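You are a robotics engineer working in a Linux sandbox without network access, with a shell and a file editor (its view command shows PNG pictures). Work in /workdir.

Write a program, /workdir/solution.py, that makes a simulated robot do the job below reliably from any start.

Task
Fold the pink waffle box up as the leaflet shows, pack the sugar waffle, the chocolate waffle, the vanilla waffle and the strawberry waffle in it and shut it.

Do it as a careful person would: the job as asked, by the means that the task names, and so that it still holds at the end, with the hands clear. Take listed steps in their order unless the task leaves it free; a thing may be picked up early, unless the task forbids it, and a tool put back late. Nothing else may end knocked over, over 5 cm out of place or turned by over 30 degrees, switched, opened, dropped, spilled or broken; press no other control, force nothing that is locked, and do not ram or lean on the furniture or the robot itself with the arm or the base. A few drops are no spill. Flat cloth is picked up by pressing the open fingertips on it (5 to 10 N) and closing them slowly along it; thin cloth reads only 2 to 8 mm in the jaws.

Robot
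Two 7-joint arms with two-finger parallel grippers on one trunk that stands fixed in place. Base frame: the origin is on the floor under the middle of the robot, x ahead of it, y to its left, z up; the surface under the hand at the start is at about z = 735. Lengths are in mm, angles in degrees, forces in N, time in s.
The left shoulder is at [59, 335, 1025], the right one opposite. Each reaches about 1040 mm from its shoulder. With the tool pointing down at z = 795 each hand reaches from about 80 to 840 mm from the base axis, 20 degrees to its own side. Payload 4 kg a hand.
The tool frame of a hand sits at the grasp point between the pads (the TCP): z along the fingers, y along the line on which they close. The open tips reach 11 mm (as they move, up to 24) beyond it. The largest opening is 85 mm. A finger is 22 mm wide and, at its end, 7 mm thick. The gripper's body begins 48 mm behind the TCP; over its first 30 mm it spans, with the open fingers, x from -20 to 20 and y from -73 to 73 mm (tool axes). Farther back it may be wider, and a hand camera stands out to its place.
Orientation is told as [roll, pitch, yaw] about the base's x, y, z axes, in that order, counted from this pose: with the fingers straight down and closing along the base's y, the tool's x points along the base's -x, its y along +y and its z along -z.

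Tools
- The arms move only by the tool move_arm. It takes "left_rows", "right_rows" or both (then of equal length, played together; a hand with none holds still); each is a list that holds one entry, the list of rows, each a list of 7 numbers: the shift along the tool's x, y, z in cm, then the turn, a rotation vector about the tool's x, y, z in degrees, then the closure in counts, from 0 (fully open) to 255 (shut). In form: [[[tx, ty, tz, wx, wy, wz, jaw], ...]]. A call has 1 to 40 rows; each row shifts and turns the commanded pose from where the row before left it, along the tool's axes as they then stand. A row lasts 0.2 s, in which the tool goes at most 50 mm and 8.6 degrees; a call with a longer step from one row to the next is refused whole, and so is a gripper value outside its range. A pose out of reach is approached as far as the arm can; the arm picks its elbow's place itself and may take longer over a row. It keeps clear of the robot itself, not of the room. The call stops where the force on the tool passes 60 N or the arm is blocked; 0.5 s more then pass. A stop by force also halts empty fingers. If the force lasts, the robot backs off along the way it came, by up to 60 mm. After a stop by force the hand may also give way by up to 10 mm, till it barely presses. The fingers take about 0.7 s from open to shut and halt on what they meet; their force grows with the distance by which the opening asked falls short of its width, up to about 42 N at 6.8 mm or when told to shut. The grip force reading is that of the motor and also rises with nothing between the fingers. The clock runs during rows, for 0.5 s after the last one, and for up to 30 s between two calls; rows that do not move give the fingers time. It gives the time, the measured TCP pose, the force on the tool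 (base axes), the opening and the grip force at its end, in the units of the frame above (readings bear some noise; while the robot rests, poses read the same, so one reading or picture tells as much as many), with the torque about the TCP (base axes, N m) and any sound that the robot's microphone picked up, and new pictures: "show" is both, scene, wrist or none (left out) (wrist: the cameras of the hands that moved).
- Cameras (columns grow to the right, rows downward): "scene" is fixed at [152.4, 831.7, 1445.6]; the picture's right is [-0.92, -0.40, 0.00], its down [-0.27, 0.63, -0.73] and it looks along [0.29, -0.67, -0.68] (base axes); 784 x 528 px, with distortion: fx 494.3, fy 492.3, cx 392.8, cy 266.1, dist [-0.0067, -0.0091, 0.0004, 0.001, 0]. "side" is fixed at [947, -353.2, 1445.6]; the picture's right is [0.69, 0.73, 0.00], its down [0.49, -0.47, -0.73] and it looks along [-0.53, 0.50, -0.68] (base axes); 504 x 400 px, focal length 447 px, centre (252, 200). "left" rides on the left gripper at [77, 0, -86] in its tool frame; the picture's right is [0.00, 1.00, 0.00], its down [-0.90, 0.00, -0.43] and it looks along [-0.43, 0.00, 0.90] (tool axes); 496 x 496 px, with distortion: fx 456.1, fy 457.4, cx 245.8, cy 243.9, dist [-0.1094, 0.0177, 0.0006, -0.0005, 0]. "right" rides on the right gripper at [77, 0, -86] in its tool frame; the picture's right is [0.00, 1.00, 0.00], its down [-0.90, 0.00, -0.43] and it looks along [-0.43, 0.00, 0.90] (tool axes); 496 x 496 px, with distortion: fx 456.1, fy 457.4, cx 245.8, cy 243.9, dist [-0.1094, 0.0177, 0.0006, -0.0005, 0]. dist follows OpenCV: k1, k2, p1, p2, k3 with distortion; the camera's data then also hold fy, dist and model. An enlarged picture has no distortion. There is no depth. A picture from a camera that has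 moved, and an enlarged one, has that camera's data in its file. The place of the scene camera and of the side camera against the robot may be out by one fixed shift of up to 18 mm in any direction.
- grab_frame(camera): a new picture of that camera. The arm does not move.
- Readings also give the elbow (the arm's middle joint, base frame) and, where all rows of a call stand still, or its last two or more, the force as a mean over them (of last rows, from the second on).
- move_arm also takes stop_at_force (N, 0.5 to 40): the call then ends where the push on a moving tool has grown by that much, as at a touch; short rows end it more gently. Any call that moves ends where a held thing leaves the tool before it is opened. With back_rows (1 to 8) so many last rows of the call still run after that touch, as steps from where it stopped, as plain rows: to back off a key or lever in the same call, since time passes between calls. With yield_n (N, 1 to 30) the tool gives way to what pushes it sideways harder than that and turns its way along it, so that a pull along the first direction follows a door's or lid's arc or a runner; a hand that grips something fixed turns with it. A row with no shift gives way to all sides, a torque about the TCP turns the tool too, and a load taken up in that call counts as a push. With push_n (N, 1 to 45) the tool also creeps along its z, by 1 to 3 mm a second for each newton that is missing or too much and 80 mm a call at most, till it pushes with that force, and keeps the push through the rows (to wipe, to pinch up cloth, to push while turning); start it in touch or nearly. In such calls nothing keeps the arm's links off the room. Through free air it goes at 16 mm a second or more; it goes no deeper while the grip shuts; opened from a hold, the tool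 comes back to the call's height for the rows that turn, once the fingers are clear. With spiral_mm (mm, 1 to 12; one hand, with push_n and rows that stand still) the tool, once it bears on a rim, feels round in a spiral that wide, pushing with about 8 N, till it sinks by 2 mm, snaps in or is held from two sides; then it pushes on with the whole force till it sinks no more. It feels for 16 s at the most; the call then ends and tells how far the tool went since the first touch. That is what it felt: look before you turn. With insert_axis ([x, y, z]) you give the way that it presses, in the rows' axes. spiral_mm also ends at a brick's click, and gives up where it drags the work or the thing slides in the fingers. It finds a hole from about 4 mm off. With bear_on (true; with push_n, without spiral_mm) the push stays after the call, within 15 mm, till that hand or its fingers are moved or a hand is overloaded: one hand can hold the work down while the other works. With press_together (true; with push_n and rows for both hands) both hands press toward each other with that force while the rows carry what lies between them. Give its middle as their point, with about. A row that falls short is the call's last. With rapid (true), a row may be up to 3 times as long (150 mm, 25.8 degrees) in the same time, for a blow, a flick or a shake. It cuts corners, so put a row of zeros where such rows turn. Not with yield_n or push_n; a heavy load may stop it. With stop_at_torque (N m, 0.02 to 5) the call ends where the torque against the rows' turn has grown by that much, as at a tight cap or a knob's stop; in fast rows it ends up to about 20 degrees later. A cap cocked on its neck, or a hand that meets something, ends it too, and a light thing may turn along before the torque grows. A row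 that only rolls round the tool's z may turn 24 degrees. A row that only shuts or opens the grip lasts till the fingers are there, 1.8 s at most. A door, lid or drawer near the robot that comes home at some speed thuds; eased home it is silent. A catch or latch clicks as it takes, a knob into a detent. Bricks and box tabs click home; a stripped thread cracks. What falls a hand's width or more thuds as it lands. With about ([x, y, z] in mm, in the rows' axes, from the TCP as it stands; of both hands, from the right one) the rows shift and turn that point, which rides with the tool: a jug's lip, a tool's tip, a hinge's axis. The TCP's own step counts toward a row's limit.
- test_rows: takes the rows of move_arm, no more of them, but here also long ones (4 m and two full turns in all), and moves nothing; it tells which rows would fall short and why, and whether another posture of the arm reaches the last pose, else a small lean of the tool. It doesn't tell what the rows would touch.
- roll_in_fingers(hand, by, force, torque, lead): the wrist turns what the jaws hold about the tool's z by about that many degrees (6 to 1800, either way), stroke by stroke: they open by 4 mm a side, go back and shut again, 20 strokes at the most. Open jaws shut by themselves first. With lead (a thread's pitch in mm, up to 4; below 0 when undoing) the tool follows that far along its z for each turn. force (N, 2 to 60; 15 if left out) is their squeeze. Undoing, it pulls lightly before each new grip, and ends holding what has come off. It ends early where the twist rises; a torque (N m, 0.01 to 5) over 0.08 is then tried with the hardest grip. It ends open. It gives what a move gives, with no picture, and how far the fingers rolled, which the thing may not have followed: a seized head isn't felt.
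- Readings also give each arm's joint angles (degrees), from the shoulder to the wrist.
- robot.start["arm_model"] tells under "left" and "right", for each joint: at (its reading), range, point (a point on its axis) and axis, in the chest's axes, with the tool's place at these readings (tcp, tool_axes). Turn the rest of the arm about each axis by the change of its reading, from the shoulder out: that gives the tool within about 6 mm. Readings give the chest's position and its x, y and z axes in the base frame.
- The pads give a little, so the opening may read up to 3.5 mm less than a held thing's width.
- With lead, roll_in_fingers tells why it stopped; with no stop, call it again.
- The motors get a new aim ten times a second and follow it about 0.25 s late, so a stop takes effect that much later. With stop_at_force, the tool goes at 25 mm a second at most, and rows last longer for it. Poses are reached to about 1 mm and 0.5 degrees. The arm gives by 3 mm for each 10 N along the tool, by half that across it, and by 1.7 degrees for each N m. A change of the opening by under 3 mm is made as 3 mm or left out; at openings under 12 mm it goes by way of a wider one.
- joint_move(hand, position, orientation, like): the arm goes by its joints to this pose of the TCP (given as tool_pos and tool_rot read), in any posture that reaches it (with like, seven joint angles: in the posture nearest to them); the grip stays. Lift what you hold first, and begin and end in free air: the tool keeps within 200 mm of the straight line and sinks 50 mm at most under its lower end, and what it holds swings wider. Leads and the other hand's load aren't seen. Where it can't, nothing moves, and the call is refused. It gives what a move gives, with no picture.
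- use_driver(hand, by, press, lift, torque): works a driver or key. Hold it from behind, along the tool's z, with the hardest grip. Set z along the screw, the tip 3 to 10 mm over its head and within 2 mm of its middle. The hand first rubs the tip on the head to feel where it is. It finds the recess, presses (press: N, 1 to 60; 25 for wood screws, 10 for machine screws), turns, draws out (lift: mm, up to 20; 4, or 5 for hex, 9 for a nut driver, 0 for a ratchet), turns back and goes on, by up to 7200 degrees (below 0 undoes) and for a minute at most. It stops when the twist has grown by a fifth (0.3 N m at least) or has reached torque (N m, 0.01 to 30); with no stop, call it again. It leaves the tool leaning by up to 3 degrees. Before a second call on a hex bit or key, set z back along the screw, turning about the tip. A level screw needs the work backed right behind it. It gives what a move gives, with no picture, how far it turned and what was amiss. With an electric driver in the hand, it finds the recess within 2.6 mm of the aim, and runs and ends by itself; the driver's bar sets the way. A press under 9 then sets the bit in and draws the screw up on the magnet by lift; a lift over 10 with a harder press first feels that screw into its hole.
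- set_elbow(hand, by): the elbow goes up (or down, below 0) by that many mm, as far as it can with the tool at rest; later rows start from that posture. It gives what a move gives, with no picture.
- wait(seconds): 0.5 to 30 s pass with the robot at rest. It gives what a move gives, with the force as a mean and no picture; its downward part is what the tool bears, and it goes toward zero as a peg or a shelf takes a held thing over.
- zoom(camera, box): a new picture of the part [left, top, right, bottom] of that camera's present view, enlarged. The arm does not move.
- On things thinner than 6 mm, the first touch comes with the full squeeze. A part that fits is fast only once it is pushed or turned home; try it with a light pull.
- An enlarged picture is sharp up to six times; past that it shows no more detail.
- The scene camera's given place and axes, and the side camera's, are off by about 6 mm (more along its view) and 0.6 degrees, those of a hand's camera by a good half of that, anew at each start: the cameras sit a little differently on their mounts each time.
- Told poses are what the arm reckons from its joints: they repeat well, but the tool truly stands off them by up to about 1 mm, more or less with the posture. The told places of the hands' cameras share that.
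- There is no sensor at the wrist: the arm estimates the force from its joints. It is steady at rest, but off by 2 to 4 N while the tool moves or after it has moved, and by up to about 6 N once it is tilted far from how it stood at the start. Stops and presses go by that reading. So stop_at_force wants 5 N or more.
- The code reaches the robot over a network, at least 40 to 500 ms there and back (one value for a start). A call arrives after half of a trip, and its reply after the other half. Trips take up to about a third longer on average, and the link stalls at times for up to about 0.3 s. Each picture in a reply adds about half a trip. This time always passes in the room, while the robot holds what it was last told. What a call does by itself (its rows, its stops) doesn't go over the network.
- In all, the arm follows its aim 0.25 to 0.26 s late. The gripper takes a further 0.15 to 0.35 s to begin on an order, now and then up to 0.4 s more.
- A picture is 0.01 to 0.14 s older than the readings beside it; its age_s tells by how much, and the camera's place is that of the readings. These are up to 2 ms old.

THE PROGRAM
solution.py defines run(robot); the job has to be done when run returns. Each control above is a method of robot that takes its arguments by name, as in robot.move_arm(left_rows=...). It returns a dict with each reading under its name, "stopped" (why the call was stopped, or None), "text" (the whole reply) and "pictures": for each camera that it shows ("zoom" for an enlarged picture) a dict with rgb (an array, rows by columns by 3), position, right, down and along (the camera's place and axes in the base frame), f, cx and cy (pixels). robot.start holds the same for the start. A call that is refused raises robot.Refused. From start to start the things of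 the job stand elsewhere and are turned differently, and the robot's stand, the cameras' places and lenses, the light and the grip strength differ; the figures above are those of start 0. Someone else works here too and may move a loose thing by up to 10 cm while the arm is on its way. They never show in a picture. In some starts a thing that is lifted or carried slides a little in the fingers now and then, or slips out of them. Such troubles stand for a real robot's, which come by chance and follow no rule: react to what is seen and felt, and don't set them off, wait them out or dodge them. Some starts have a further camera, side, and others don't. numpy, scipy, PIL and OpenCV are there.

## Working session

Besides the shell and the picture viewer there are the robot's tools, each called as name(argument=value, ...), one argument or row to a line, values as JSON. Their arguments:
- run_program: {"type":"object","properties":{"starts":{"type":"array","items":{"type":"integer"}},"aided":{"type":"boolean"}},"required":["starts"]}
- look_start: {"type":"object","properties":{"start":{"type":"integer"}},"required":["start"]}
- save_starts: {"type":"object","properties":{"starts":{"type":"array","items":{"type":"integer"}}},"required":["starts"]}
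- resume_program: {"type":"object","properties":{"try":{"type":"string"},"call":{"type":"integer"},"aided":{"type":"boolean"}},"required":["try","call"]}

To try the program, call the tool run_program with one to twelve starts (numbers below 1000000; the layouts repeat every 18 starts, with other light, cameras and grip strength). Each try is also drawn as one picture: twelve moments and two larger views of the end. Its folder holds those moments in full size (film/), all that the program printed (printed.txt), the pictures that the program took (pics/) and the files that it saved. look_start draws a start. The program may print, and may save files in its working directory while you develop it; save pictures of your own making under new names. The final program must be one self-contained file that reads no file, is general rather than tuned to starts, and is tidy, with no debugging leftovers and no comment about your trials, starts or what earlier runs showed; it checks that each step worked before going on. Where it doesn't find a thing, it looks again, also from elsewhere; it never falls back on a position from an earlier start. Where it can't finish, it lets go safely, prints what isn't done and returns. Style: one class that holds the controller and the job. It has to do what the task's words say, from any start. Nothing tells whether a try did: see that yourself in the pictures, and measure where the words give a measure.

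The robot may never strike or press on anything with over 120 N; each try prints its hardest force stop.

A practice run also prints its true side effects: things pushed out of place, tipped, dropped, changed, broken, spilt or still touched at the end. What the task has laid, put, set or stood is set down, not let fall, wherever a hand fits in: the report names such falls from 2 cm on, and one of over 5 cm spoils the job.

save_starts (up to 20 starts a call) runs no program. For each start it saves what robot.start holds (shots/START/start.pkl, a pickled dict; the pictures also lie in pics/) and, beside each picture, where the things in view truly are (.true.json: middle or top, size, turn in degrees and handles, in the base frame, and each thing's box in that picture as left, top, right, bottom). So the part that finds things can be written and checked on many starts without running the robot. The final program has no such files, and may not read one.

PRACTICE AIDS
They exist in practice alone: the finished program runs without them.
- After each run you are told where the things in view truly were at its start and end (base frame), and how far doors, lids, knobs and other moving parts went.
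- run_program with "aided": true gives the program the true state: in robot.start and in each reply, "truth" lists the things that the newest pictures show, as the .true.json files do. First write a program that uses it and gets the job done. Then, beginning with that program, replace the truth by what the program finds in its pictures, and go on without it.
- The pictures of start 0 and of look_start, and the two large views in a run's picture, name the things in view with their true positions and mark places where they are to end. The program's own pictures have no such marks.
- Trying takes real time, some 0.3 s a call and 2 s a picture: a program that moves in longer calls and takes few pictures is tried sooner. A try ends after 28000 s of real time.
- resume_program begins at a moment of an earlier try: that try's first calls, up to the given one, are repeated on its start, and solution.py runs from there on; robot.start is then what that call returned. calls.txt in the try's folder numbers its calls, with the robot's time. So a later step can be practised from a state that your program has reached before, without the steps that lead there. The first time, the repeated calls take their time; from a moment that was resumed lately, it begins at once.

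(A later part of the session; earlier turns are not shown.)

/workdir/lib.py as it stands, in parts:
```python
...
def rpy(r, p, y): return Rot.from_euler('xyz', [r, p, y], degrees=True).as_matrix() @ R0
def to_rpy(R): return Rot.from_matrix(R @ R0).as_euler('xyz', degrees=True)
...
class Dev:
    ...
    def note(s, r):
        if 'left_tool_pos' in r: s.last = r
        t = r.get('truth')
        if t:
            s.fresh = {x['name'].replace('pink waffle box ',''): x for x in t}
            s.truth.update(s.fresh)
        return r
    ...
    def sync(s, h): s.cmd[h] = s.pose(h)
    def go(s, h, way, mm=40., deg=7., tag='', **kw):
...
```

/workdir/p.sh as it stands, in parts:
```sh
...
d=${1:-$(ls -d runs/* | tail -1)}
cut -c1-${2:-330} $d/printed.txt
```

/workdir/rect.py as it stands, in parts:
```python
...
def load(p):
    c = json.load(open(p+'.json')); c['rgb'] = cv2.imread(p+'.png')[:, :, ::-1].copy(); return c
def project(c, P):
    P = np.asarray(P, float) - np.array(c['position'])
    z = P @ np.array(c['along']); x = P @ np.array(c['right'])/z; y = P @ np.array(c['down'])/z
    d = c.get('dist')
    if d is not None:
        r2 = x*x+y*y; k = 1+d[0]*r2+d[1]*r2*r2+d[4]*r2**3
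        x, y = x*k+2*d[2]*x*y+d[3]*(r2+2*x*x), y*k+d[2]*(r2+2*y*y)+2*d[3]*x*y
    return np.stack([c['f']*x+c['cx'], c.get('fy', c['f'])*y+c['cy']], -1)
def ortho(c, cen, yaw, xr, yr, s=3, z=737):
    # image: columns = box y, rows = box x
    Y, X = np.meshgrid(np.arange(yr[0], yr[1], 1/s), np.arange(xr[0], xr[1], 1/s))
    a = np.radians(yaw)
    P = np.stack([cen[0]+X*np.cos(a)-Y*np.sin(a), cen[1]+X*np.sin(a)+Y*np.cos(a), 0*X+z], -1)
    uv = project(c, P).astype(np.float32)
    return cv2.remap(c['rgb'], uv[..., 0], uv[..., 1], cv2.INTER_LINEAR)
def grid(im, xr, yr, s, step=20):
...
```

```bash
cd /workdir; cat > exp.py <<'EOF'
def proj(c, P):
    P = np.asarray(P, float)-c['position']; z = P@c['along']
    return np.array([c['f']*(P@c['right'])/z+c['cx'], c['f']*(P@c['down'])/z+c['cy']])
def run(robot):
    d = Dev(robot); d.q = True
    c = robot.start['pictures']['scene']; print(c['position'], c['along'])
    d.go('right', [(np.array([600, -500, 1070.]), None)])
    p = np.array([430, 120, 930.])
    v = p+[0,0,80]-c['position']; v /= np.linalg.norm(v)
    z = np.array([0,0,-1.]); z = z-v*(z@v); z /= np.linalg.norm(z)
    w = np.cross(z, v)
    def snap(R, jaw):
        try:
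            d.note(robot.joint_move(hand='left', position=list(map(float,p)), orientation=list(map(float,to_rpy(R)))))
        except robot.Refused as e: print('refused', e); return
        d.sync('left'); d.go('left', [(p, R, jaw)]*5)
        u = proj(c, p-R[:,2]*70)
        r = robot.zoom(camera='scene', box=[int(u[0]-135), int(u[1]-90), int(u[0]+135), int(u[1]+90)])
        print('POSE', list(map(float,d.last['left_tool_pos'])), list(map(float,d.last['left_tool_rot'])))
    for R, jaw in ((np.c_[np.cross(v, z), v, z], 0), (np.c_[-v, np.cross(z, -v), z], 0), (np.c_[-v, np.cross(z, -v), z], 255), (np.c_[v, np.cross(z, v), z], 128), (np.c_[np.cross(-v, z), -v, z], 255)):
        snap(R, jaw)
EOF
cat lib.py exp.py > solution.py
```

```text
(no output)
```

run_program(
  starts=[1],
)

```text
start 1: the program crashed; ended at 2 s after 1 calls; force stops 0; side effects: none; picture: runs/012_start1/film.png
truly, at the start (base frame, mm): pink waffle box middle [380.0, 149.0, 736.0], turned -6.0 degrees; sugar waffle middle [392.0, -152.0, 749.0], turned 135.0 degrees; pink waffle box inside top [380.0, 150.0, 737.0], turned -6.0 degrees; chocolate waffle middle [336.0, -204.0, 749.0], turned 130.0 degrees; vanilla waffle middle [470.0, -235.0, 749.0], turned 132.0 degrees; strawberry waffle middle [415.0, -287.0, 749.0], turned 136.0 degrees; pink waffle box right side middle [510.0, 136.0, 736.0], turned to 0.0 degrees (shut 90.0, open 0.0); waffle box leaflet middle [738.0, 118.0, 868.0], turned -92.0 degrees; pink waffle box right front ear middle [498.0, 24.0, 736.0], turned to -0.0 degrees (shut 90.0, open 0.0); pink waffle box right back ear middle [521.0, 244.0, 736.0], turned to 0.0 degrees (shut 90.0, open 0.0); pink waffle box front wall middle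 [368.0, 39.0, 736.0], turned to -0.0 degrees (shut 90.0, open 0.0); pink waffle box wall top middle [366.0, 13.0, 736.0], turned to -0.0 degrees (shut 90.0, open 0.0); pink waffle box back wall middle [391.0, 258.0, 736.0], turned to -0.0 degrees (shut 90.0, open 0.0); pink waffle box inner wall middle [363.0, -14.0, 736.0], turned to -0.0 degrees (shut 90.0, open 0.0); pink waffle box right lid wing middle [523.0, 354.0, 736.0], turned to 0.0 degrees (shut 90.0, open 0.0); waffle tray middle [403.0, -219.0, 741.0], turned 43.0 degrees
truly, at the end (base frame, mm): pink waffle box middle [380.0, 149.0, 736.0], turned -6.0 degrees; sugar waffle middle [392.0, -152.0, 749.0], turned 135.0 degrees; pink waffle box inside top [380.0, 150.0, 737.0], turned -6.0 degrees; chocolate waffle middle [336.0, -204.0, 749.0], turned 130.0 degrees; vanilla waffle middle [470.0, -235.0, 749.0], turned 132.0 degrees; strawberry waffle middle [415.0, -287.0, 749.0], turned 136.0 degrees; pink waffle box right side middle [510.0, 136.0, 736.0], turned to 0.0 degrees (shut 90.0, open 0.0); waffle box leaflet middle [738.0, 118.0, 868.0], turned -92.0 degrees; pink waffle box right front ear middle [498.0, 24.0, 736.0], turned to -0.0 degrees (shut 90.0, open 0.0); pink waffle box right back ear middle [521.0, 244.0, 736.0], turned to 0.0 degrees (shut 90.0, open 0.0); pink waffle box front wall middle [368.0, 39.0, 736.0], turned to -0.0 degrees (shut 90.0, open 0.0); pink waffle box wall top middle [366.0, 13.0, 736.0], turned to -0.0 degrees (shut 90.0, open 0.0); pink waffle box back wall middle [391.0, 258.0, 736.0], turned to -0.0 degrees (shut 90.0, open 0.0); pink waffle box inner wall middle [363.0, -14.0, 736.0], turned to -0.0 degrees (shut 90.0, open 0.0); pink waffle box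 right lid wing middle [523.0, 354.0, 736.0], turned to 0.0 degrees (shut 90.0, open 0.0); pink waffle box lid middle [402.0, 363.0, 736.0], turned to 0.0 degrees (shut 90.0, open 0.0)
truly, parts that move: pink waffle box right side turns from 90 (shut) to 0 (open) degrees: 0 at the start, 0 to 0 on the way, 0 at the end; pink waffle box right front ear turns from 90 (shut) to 0 (open) degrees: -0 at the start, -0 to -0 on the way, -0 at the end; pink waffle box right back ear turns from 90 (shut) to 0 (open) degrees: 0 at the start, 0 to 0 on the way, 0 at the end; pink waffle box front wall turns from 90 (shut) to 0 (open) degrees: -0 at the start, -0 to -0 on the way, -0 at the end; pink waffle box wall top turns from 90 (shut) to 0 (open) degrees: -0 at the start, -0 to -0 on the way, -0 at the end; pink waffle box back wall turns from 90 (shut) to 0 (open) degrees: -0 at the start, -0 to -0 on the way, -0 at the end; pink waffle box inner wall turns from 90 (shut) to 0 (open) degrees: -0 at the start, -0 to -0 on the way, -0 at the end; pink waffle box right lid wing turns from 90 (shut) to 0 (open) degrees: 0 at the start, 0 to 0 on the way, 0 at the end
[ -28.1 -375.4 1554. ] [ 0.5  0.4 -0.8]
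Traceback (most recent call last):
  File "solution.py", line 70, in run
    d.go('right', [(np.array([600, -500, 1070.]), None)])
    ~~~~^^^^^^^^^^^^^^^^^^^^^^^^^^^^^^^^^^^^^^^^^^^^^^^^^
  File "solution.py", line 60, in go
    s.say(h, tag)
    ~~~~~^^^^^^^^
  File "solution.py", line 35, in say
    print(f"[{r['clock']:.1f}] {tag} {h} p_box", s.Rb.T@(p-s.c), 'cmd-p', s.Rb.T@(s.cmd[h][0]-p), 'rpy', to_rpy(s.Rb.T@R), 'F', s.Rb.T@np.array(r[h+'_wrist_force']), 'w', r[h+'_width'], 'g', r[h+'_gripper_force'], 'q', r[h+'_joint angles'] if s.q else '', (r['stopped'] or '')[:90])
                                                 ^^^^
AttributeError: 'Dev' object has no attribute 'Rb'
```

```bash
cd /workdir; ls runs/012*/pics | grep png | tr '\n' ' '
```

```text
000_left.png 000_right.png 000_scene.png 000_side.png 
```

run_program(
  starts=[1],
  aided=true,
)

```text
start 1: the program ran to its end; ended at 50 s after 16 calls; force stops 0; side effects: none; picture: runs/013_start1/film.png
truly, at the start (base frame, mm): pink waffle box middle [380.0, 149.0, 736.0], turned -6.0 degrees; sugar waffle middle [392.0, -152.0, 749.0], turned 135.0 degrees; pink waffle box inside top [380.0, 150.0, 737.0], turned -6.0 degrees; chocolate waffle middle [336.0, -204.0, 749.0], turned 130.0 degrees; vanilla waffle middle [470.0, -235.0, 749.0], turned 132.0 degrees; strawberry waffle middle [415.0, -287.0, 749.0], turned 136.0 degrees; pink waffle box right side middle [510.0, 136.0, 736.0], turned to 0.0 degrees (shut 90.0, open 0.0); waffle box leaflet middle [738.0, 118.0, 868.0], turned -92.0 degrees; pink waffle box right front ear middle [498.0, 24.0, 736.0], turned to -0.0 degrees (shut 90.0, open 0.0); pink waffle box right back ear middle [521.0, 244.0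, 736.0], turned to 0.0 degrees (shut 90.0, open 0.0); pink waffle box front wall middle [368.0, 39.0, 736.0], turned to -0.0 degrees (shut 90.0, open 0.0); pink waffle box wall top middle [366.0, 13.0, 736.0], turned to -0.0 degrees (shut 90.0, open 0.0); pink waffle box back wall middle [391.0, 258.0, 736.0], turned to -0.0 degrees (shut 90.0, open 0.0); pink waffle box inner wall middle [363.0, -14.0, 736.0], turned to -0.0 degrees (shut 90.0, open 0.0); pink waffle box right lid wing middle [523.0, 354.0, 736.0], turned to 0.0 degrees (shut 90.0, open 0.0); waffle tray middle [403.0, -219.0, 741.0], turned 43.0 degrees
truly, at the end (base frame, mm): pink waffle box middle [380.0, 149.0, 736.0], turned -6.0 degrees; sugar waffle middle [392.0, -152.0, 749.0], turned 135.0 degrees; pink waffle box inside top [380.0, 150.0, 737.0], turned -6.0 degrees; chocolate waffle middle [336.0, -204.0, 749.0], turned 130.0 degrees; vanilla waffle middle [470.0, -235.0, 749.0], turned 132.0 degrees; strawberry waffle middle [415.0, -287.0, 749.0], turned 136.0 degrees; pink waffle box right side middle [510.0, 136.0, 736.0], turned to 0.0 degrees (shut 90.0, open 0.0); pink waffle box front wall middle [368.0, 39.0, 736.0], turned to -0.0 degrees (shut 90.0, open 0.0); pink waffle box right front ear middle [498.0, 24.0, 736.0], turned to -0.0 degrees (shut 90.0, open 0.0); pink waffle box wall top middle [366.0, 13.0, 736.0], turned to -0.0 degrees (shut 90.0, open 0.0); pink waffle box back wall middle [391.0, 258.0, 736.0], turned to -0.0 degrees (shut 90.0, open 0.0); pink waffle box inner wall middle [363.0, -14.0, 736.0], turned to -0.0 degrees (shut 90.0, open 0.0); pink waffle box right back ear middle [521.0, 244.0, 736.0], turned to 0.0 degrees (shut 90.0, open 0.0);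 pink waffle box left side middle [250.0, 162.0, 736.0], turned to 0.0 degrees (shut 90.0, open 0.0); pink waffle box left front ear middle [239.0, 51.0, 736.0], turned to -0.0 degrees (shut 90.0, open 0.0); pink waffle box left back ear middle [261.0, 271.0, 736.0], turned to 0.0 degrees (shut 90.0, open 0.0)
truly, parts that move: pink waffle box right side turns from 90 (shut) to 0 (open) degrees: 0 at the start, 0 to 0 on the way, 0 at the end; pink waffle box right front ear turns from 90 (shut) to 0 (open) degrees: -0 at the start, -0 to -0 on the way, -0 at the end; pink waffle box right back ear turns from 90 (shut) to 0 (open) degrees: 0 at the start, 0 to 0 on the way, 0 at the end; pink waffle box front wall turns from 90 (shut) to 0 (open) degrees: -0 at the start, -0 to -0 on the way, -0 at the end; pink waffle box wall top turns from 90 (shut) to 0 (open) degrees: -0 at the start, -0 to -0 on the way, -0 at the end; pink waffle box back wall turns from 90 (shut) to 0 (open) degrees: -0 at the start, -0 to -0 on the way, -0 at the end; pink waffle box inner wall turns from 90 (shut) to 0 (open) degrees: -0 at the start, -0 to -0 on the way, -0 at the end; pink waffle box right lid wing turns from 90 (shut) to 0 (open) degrees: 0 at the start, 0 to 0 on the way, 0 at the end
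[ -28.1 -375.4 1554. ] [ 0.5  0.4 -0.8]
[2.0]  right p_box [ 286.5 -623.2  334.9] cmd-p [0.1 0.7 0.1] rpy [0.3 0.1 6.2] F [-0.9  0.6 -1. ] w 85.2 g 0.1 q [-40.1, 50.9, -73.2, 48.1, 49.9, 104.8, 172.7] 
[17.5]  left p_box [ 52.9 -23.3 195. ] cmd-p [-0.2 -0.3  0. ] rpy [-39.1   0.3 -36.8] F [-0.2 -0.9  1.6] w 85.2 g 0.1 q [22.9, 39.0, 25.3, 90.0, -42.2, 88.1, -121.3] 
POSE [430.2, 120.3, 930.0] [-39.1, 0.3, -42.8]
[31.3]  left p_box [ 52.6 -23.7 195.4] cmd-p [ 0.2  0.1 -0.4] rpy [ 0.  38.9 53.2] F [0.7 0.4 1. ] w 85.2 g 0.1 q [-23.4, 51.4, -57.7, 88.2, 4.6, 71.5, 104.6] 
POSE [429.8, 119.9, 930.4] [0.0, 38.9, 47.2]
[34.8]  left p_box [ 52.5 -23.3 194.4] cmd-p [ 0.2 -0.3  0.6] rpy [ 0.  38.9 53.2] F [0.1 0.3 0.9] w 0.0 g 24.1 q [-23.3, 51.5, -57.7, 88.2, 4.6, 71.4, 104.6] 
POSE [429.8, 120.3, 929.4] [0.0, 38.9, 47.2]
[44.1]  left p_box [ 53.  -24.  195.4] cmd-p [-0.2  0.4 -0.4] rpy [  -0.3  -39.  -126.5] F [0.  0.5 1.7] w 42.4 g 0.0 q [21.0, 38.4, 21.9, 90.0, -40.8, 86.7, -32.8] 
POSE [430.2, 119.6, 930.4] [-0.3, -39.0, -132.5]
[49.5]  left p_box [ 52.5 -24.  195. ] cmd-p [0.3 0.4 0. ] rpy [ 38.8   0.4 143.3] F [0.6 0.3 0.2] w 0.0 g 25.2 q [-15.4, 43.7, -39.2, 88.9, -9.9, 71.7, 28.3] 
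POSE [429.7, 119.6, 930.0] [38.8, 0.4, 137.3]
```

```bash
cd /workdir; cat > handview.py <<'EOF'
from rect import *
from lib import rpy
import glob, sys, ast
d=sorted(glob.glob('runs/*'))[-1]
poses=[l[5:] for l in open(d+'/printed.txt') if l.startswith('POSE')]
fs=sorted(glob.glob(d+'/pics/*zoom.png'))
ims=[]
for l,f in zip(poses,fs):
    p,r=ast.literal_eval(l.replace('] [','],['))
    R=rpy(*r); c=load(f[:-4]); v=np.array(c['along'])
    ax=0 if abs(R[:,1]@v)>.7 else 1
    s=2.6; U,Z=np.meshgrid(np.arange(-130,130,1/s),np.arange(-210,40,1/s))
    P=np.array(p)+U[...,None]*R[:,ax]+Z[...,None]*R[:,2]
    uv=project(c,P).astype(np.float32)
    im=cv2.remap(c['rgb'],uv[...,0],uv[...,1],cv2.INTER_LINEAR)
    im=(255*(im/255.)**.5).astype(np.uint8)
    im=grid(im,(-210,40),(-130,130),s); cv2.putText(im,'xy'[ax]+f' dist {np.linalg.norm(np.array(p)-c["position"]):.0f}',(30,640),0,.7,(255,0,0),2); ims.append(im)
while len(ims)<6: ims.append(ims[0]*0)
cv2.imwrite('view/a.png',np.vstack([np.hstack(ims[:3]),np.hstack(ims[3:6])])[:,:,::-1])
EOF
python3 handview.py
```

```text
(no output)
```

View /workdir/view/a.png

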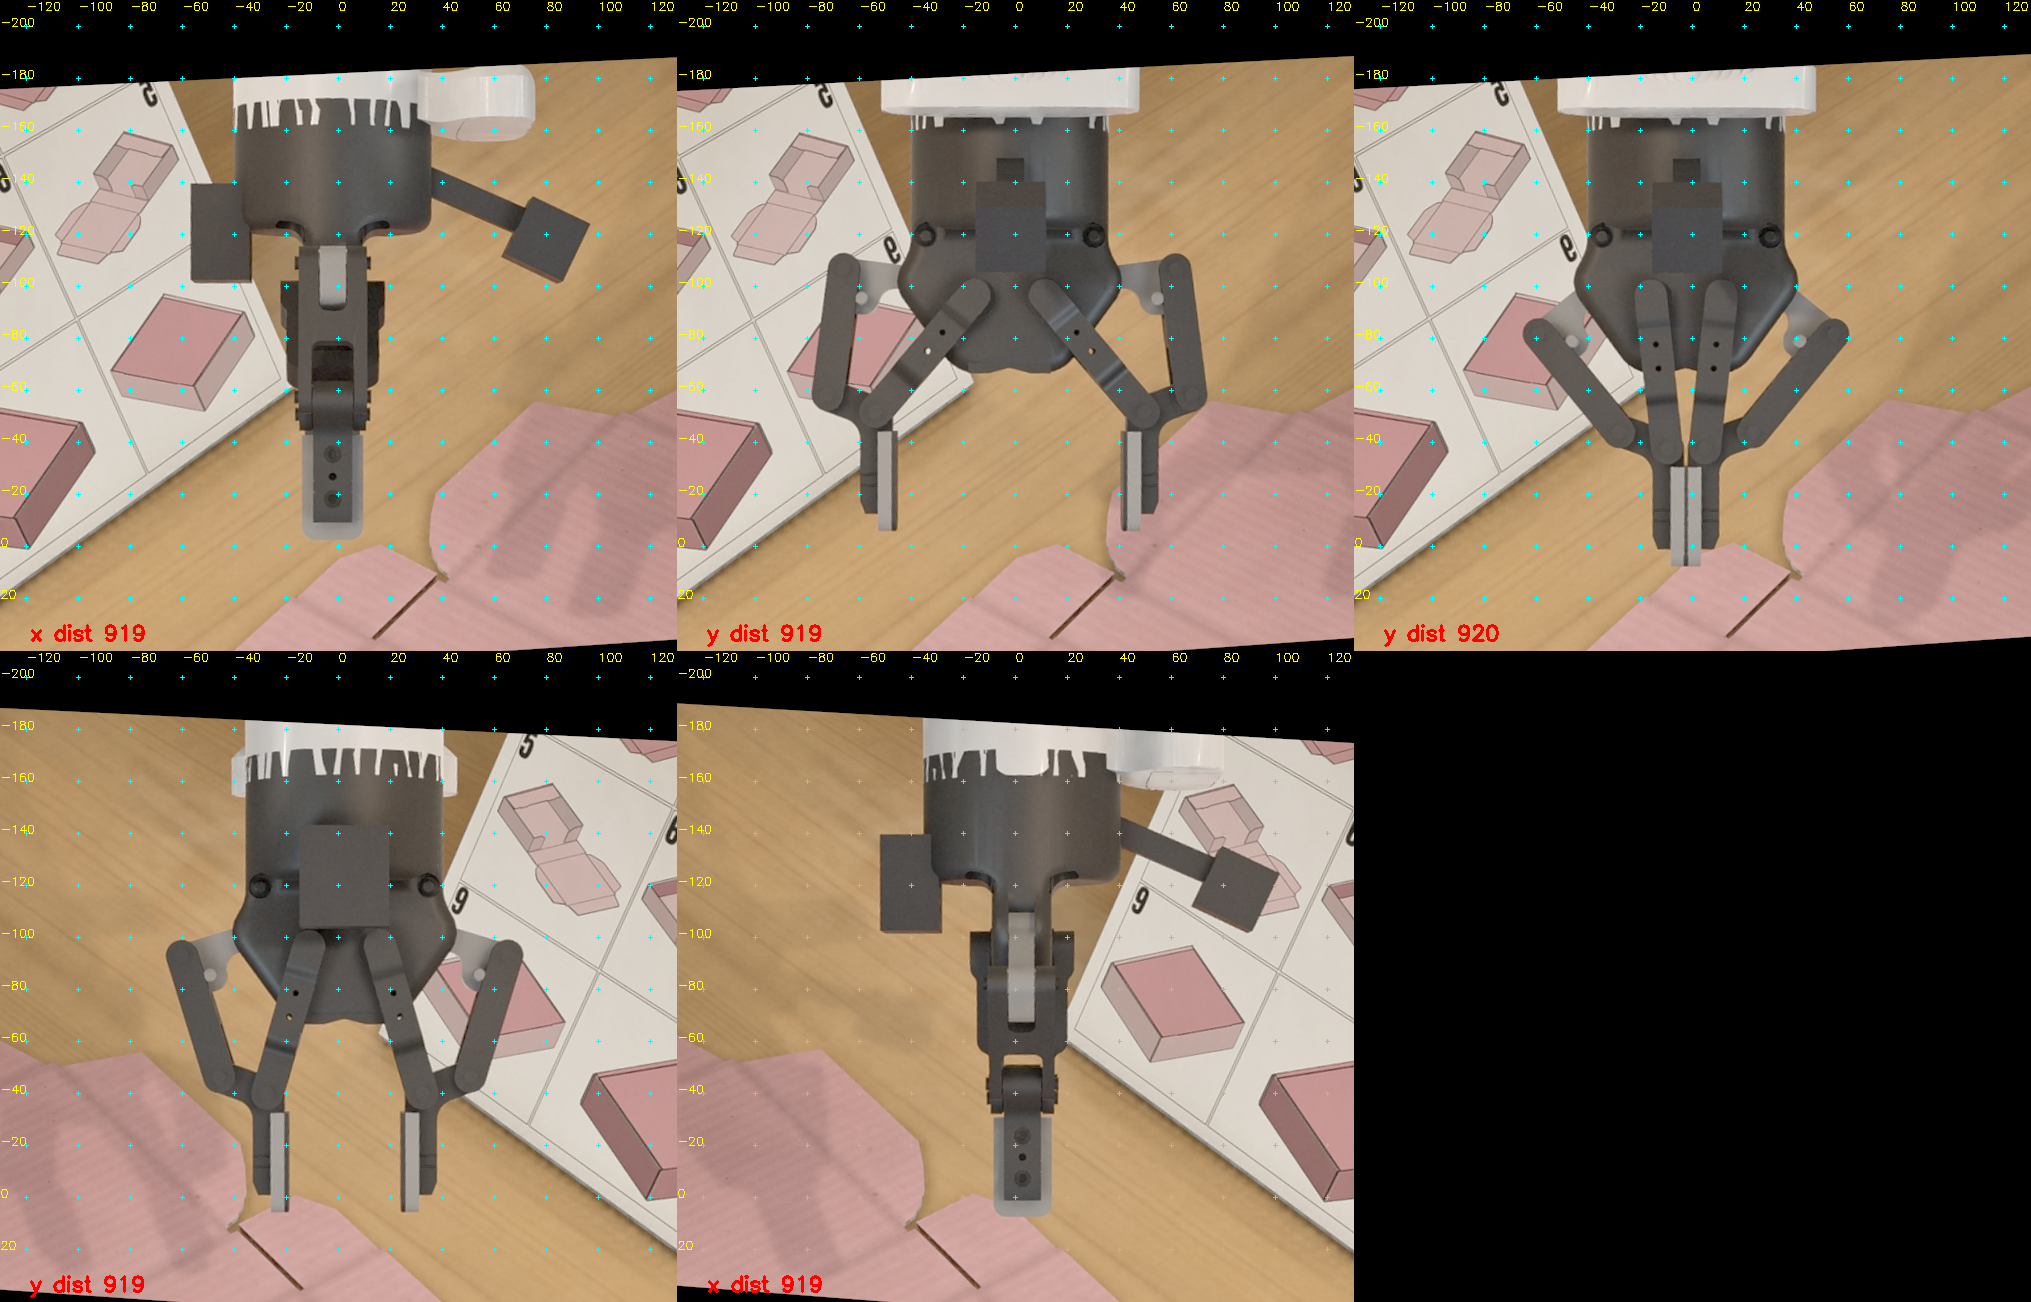

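```bash
cd /workdir; python3 -c "
from rect import *
ims=[]
for i in range(18):
    c=load(f'shots/{i}/pics/000_scene')
    xr=(50,950); yr=(-600,900); s=.42
    o=ortho(c,(0,0),0,xr,yr,s,735)
    o=np.ascontiguousarray(o[::-1,::-1])
    for x in range(100,950,100):
        for y in range(-500,900,100):
            cv2.drawMarker(o,(int((yr[1]-y)*s),int((xr[1]-x)*s)),(0,255,255) if (y!=0 and x!=400) else (255,0,0),cv2.MARKER_CROSS,4,1)
    cv2.putText(o,str(i),(5,20),0,.7,(255,255,0),2); ims.append(o)
cv2.imwrite('view/a.png',np.vstack([np.hstack(ims[i:i+3]) for i in range(0,18,3)])[:,:,::-1])
"; python3 -c "import mujoco" 
```

```text
(no output)
```

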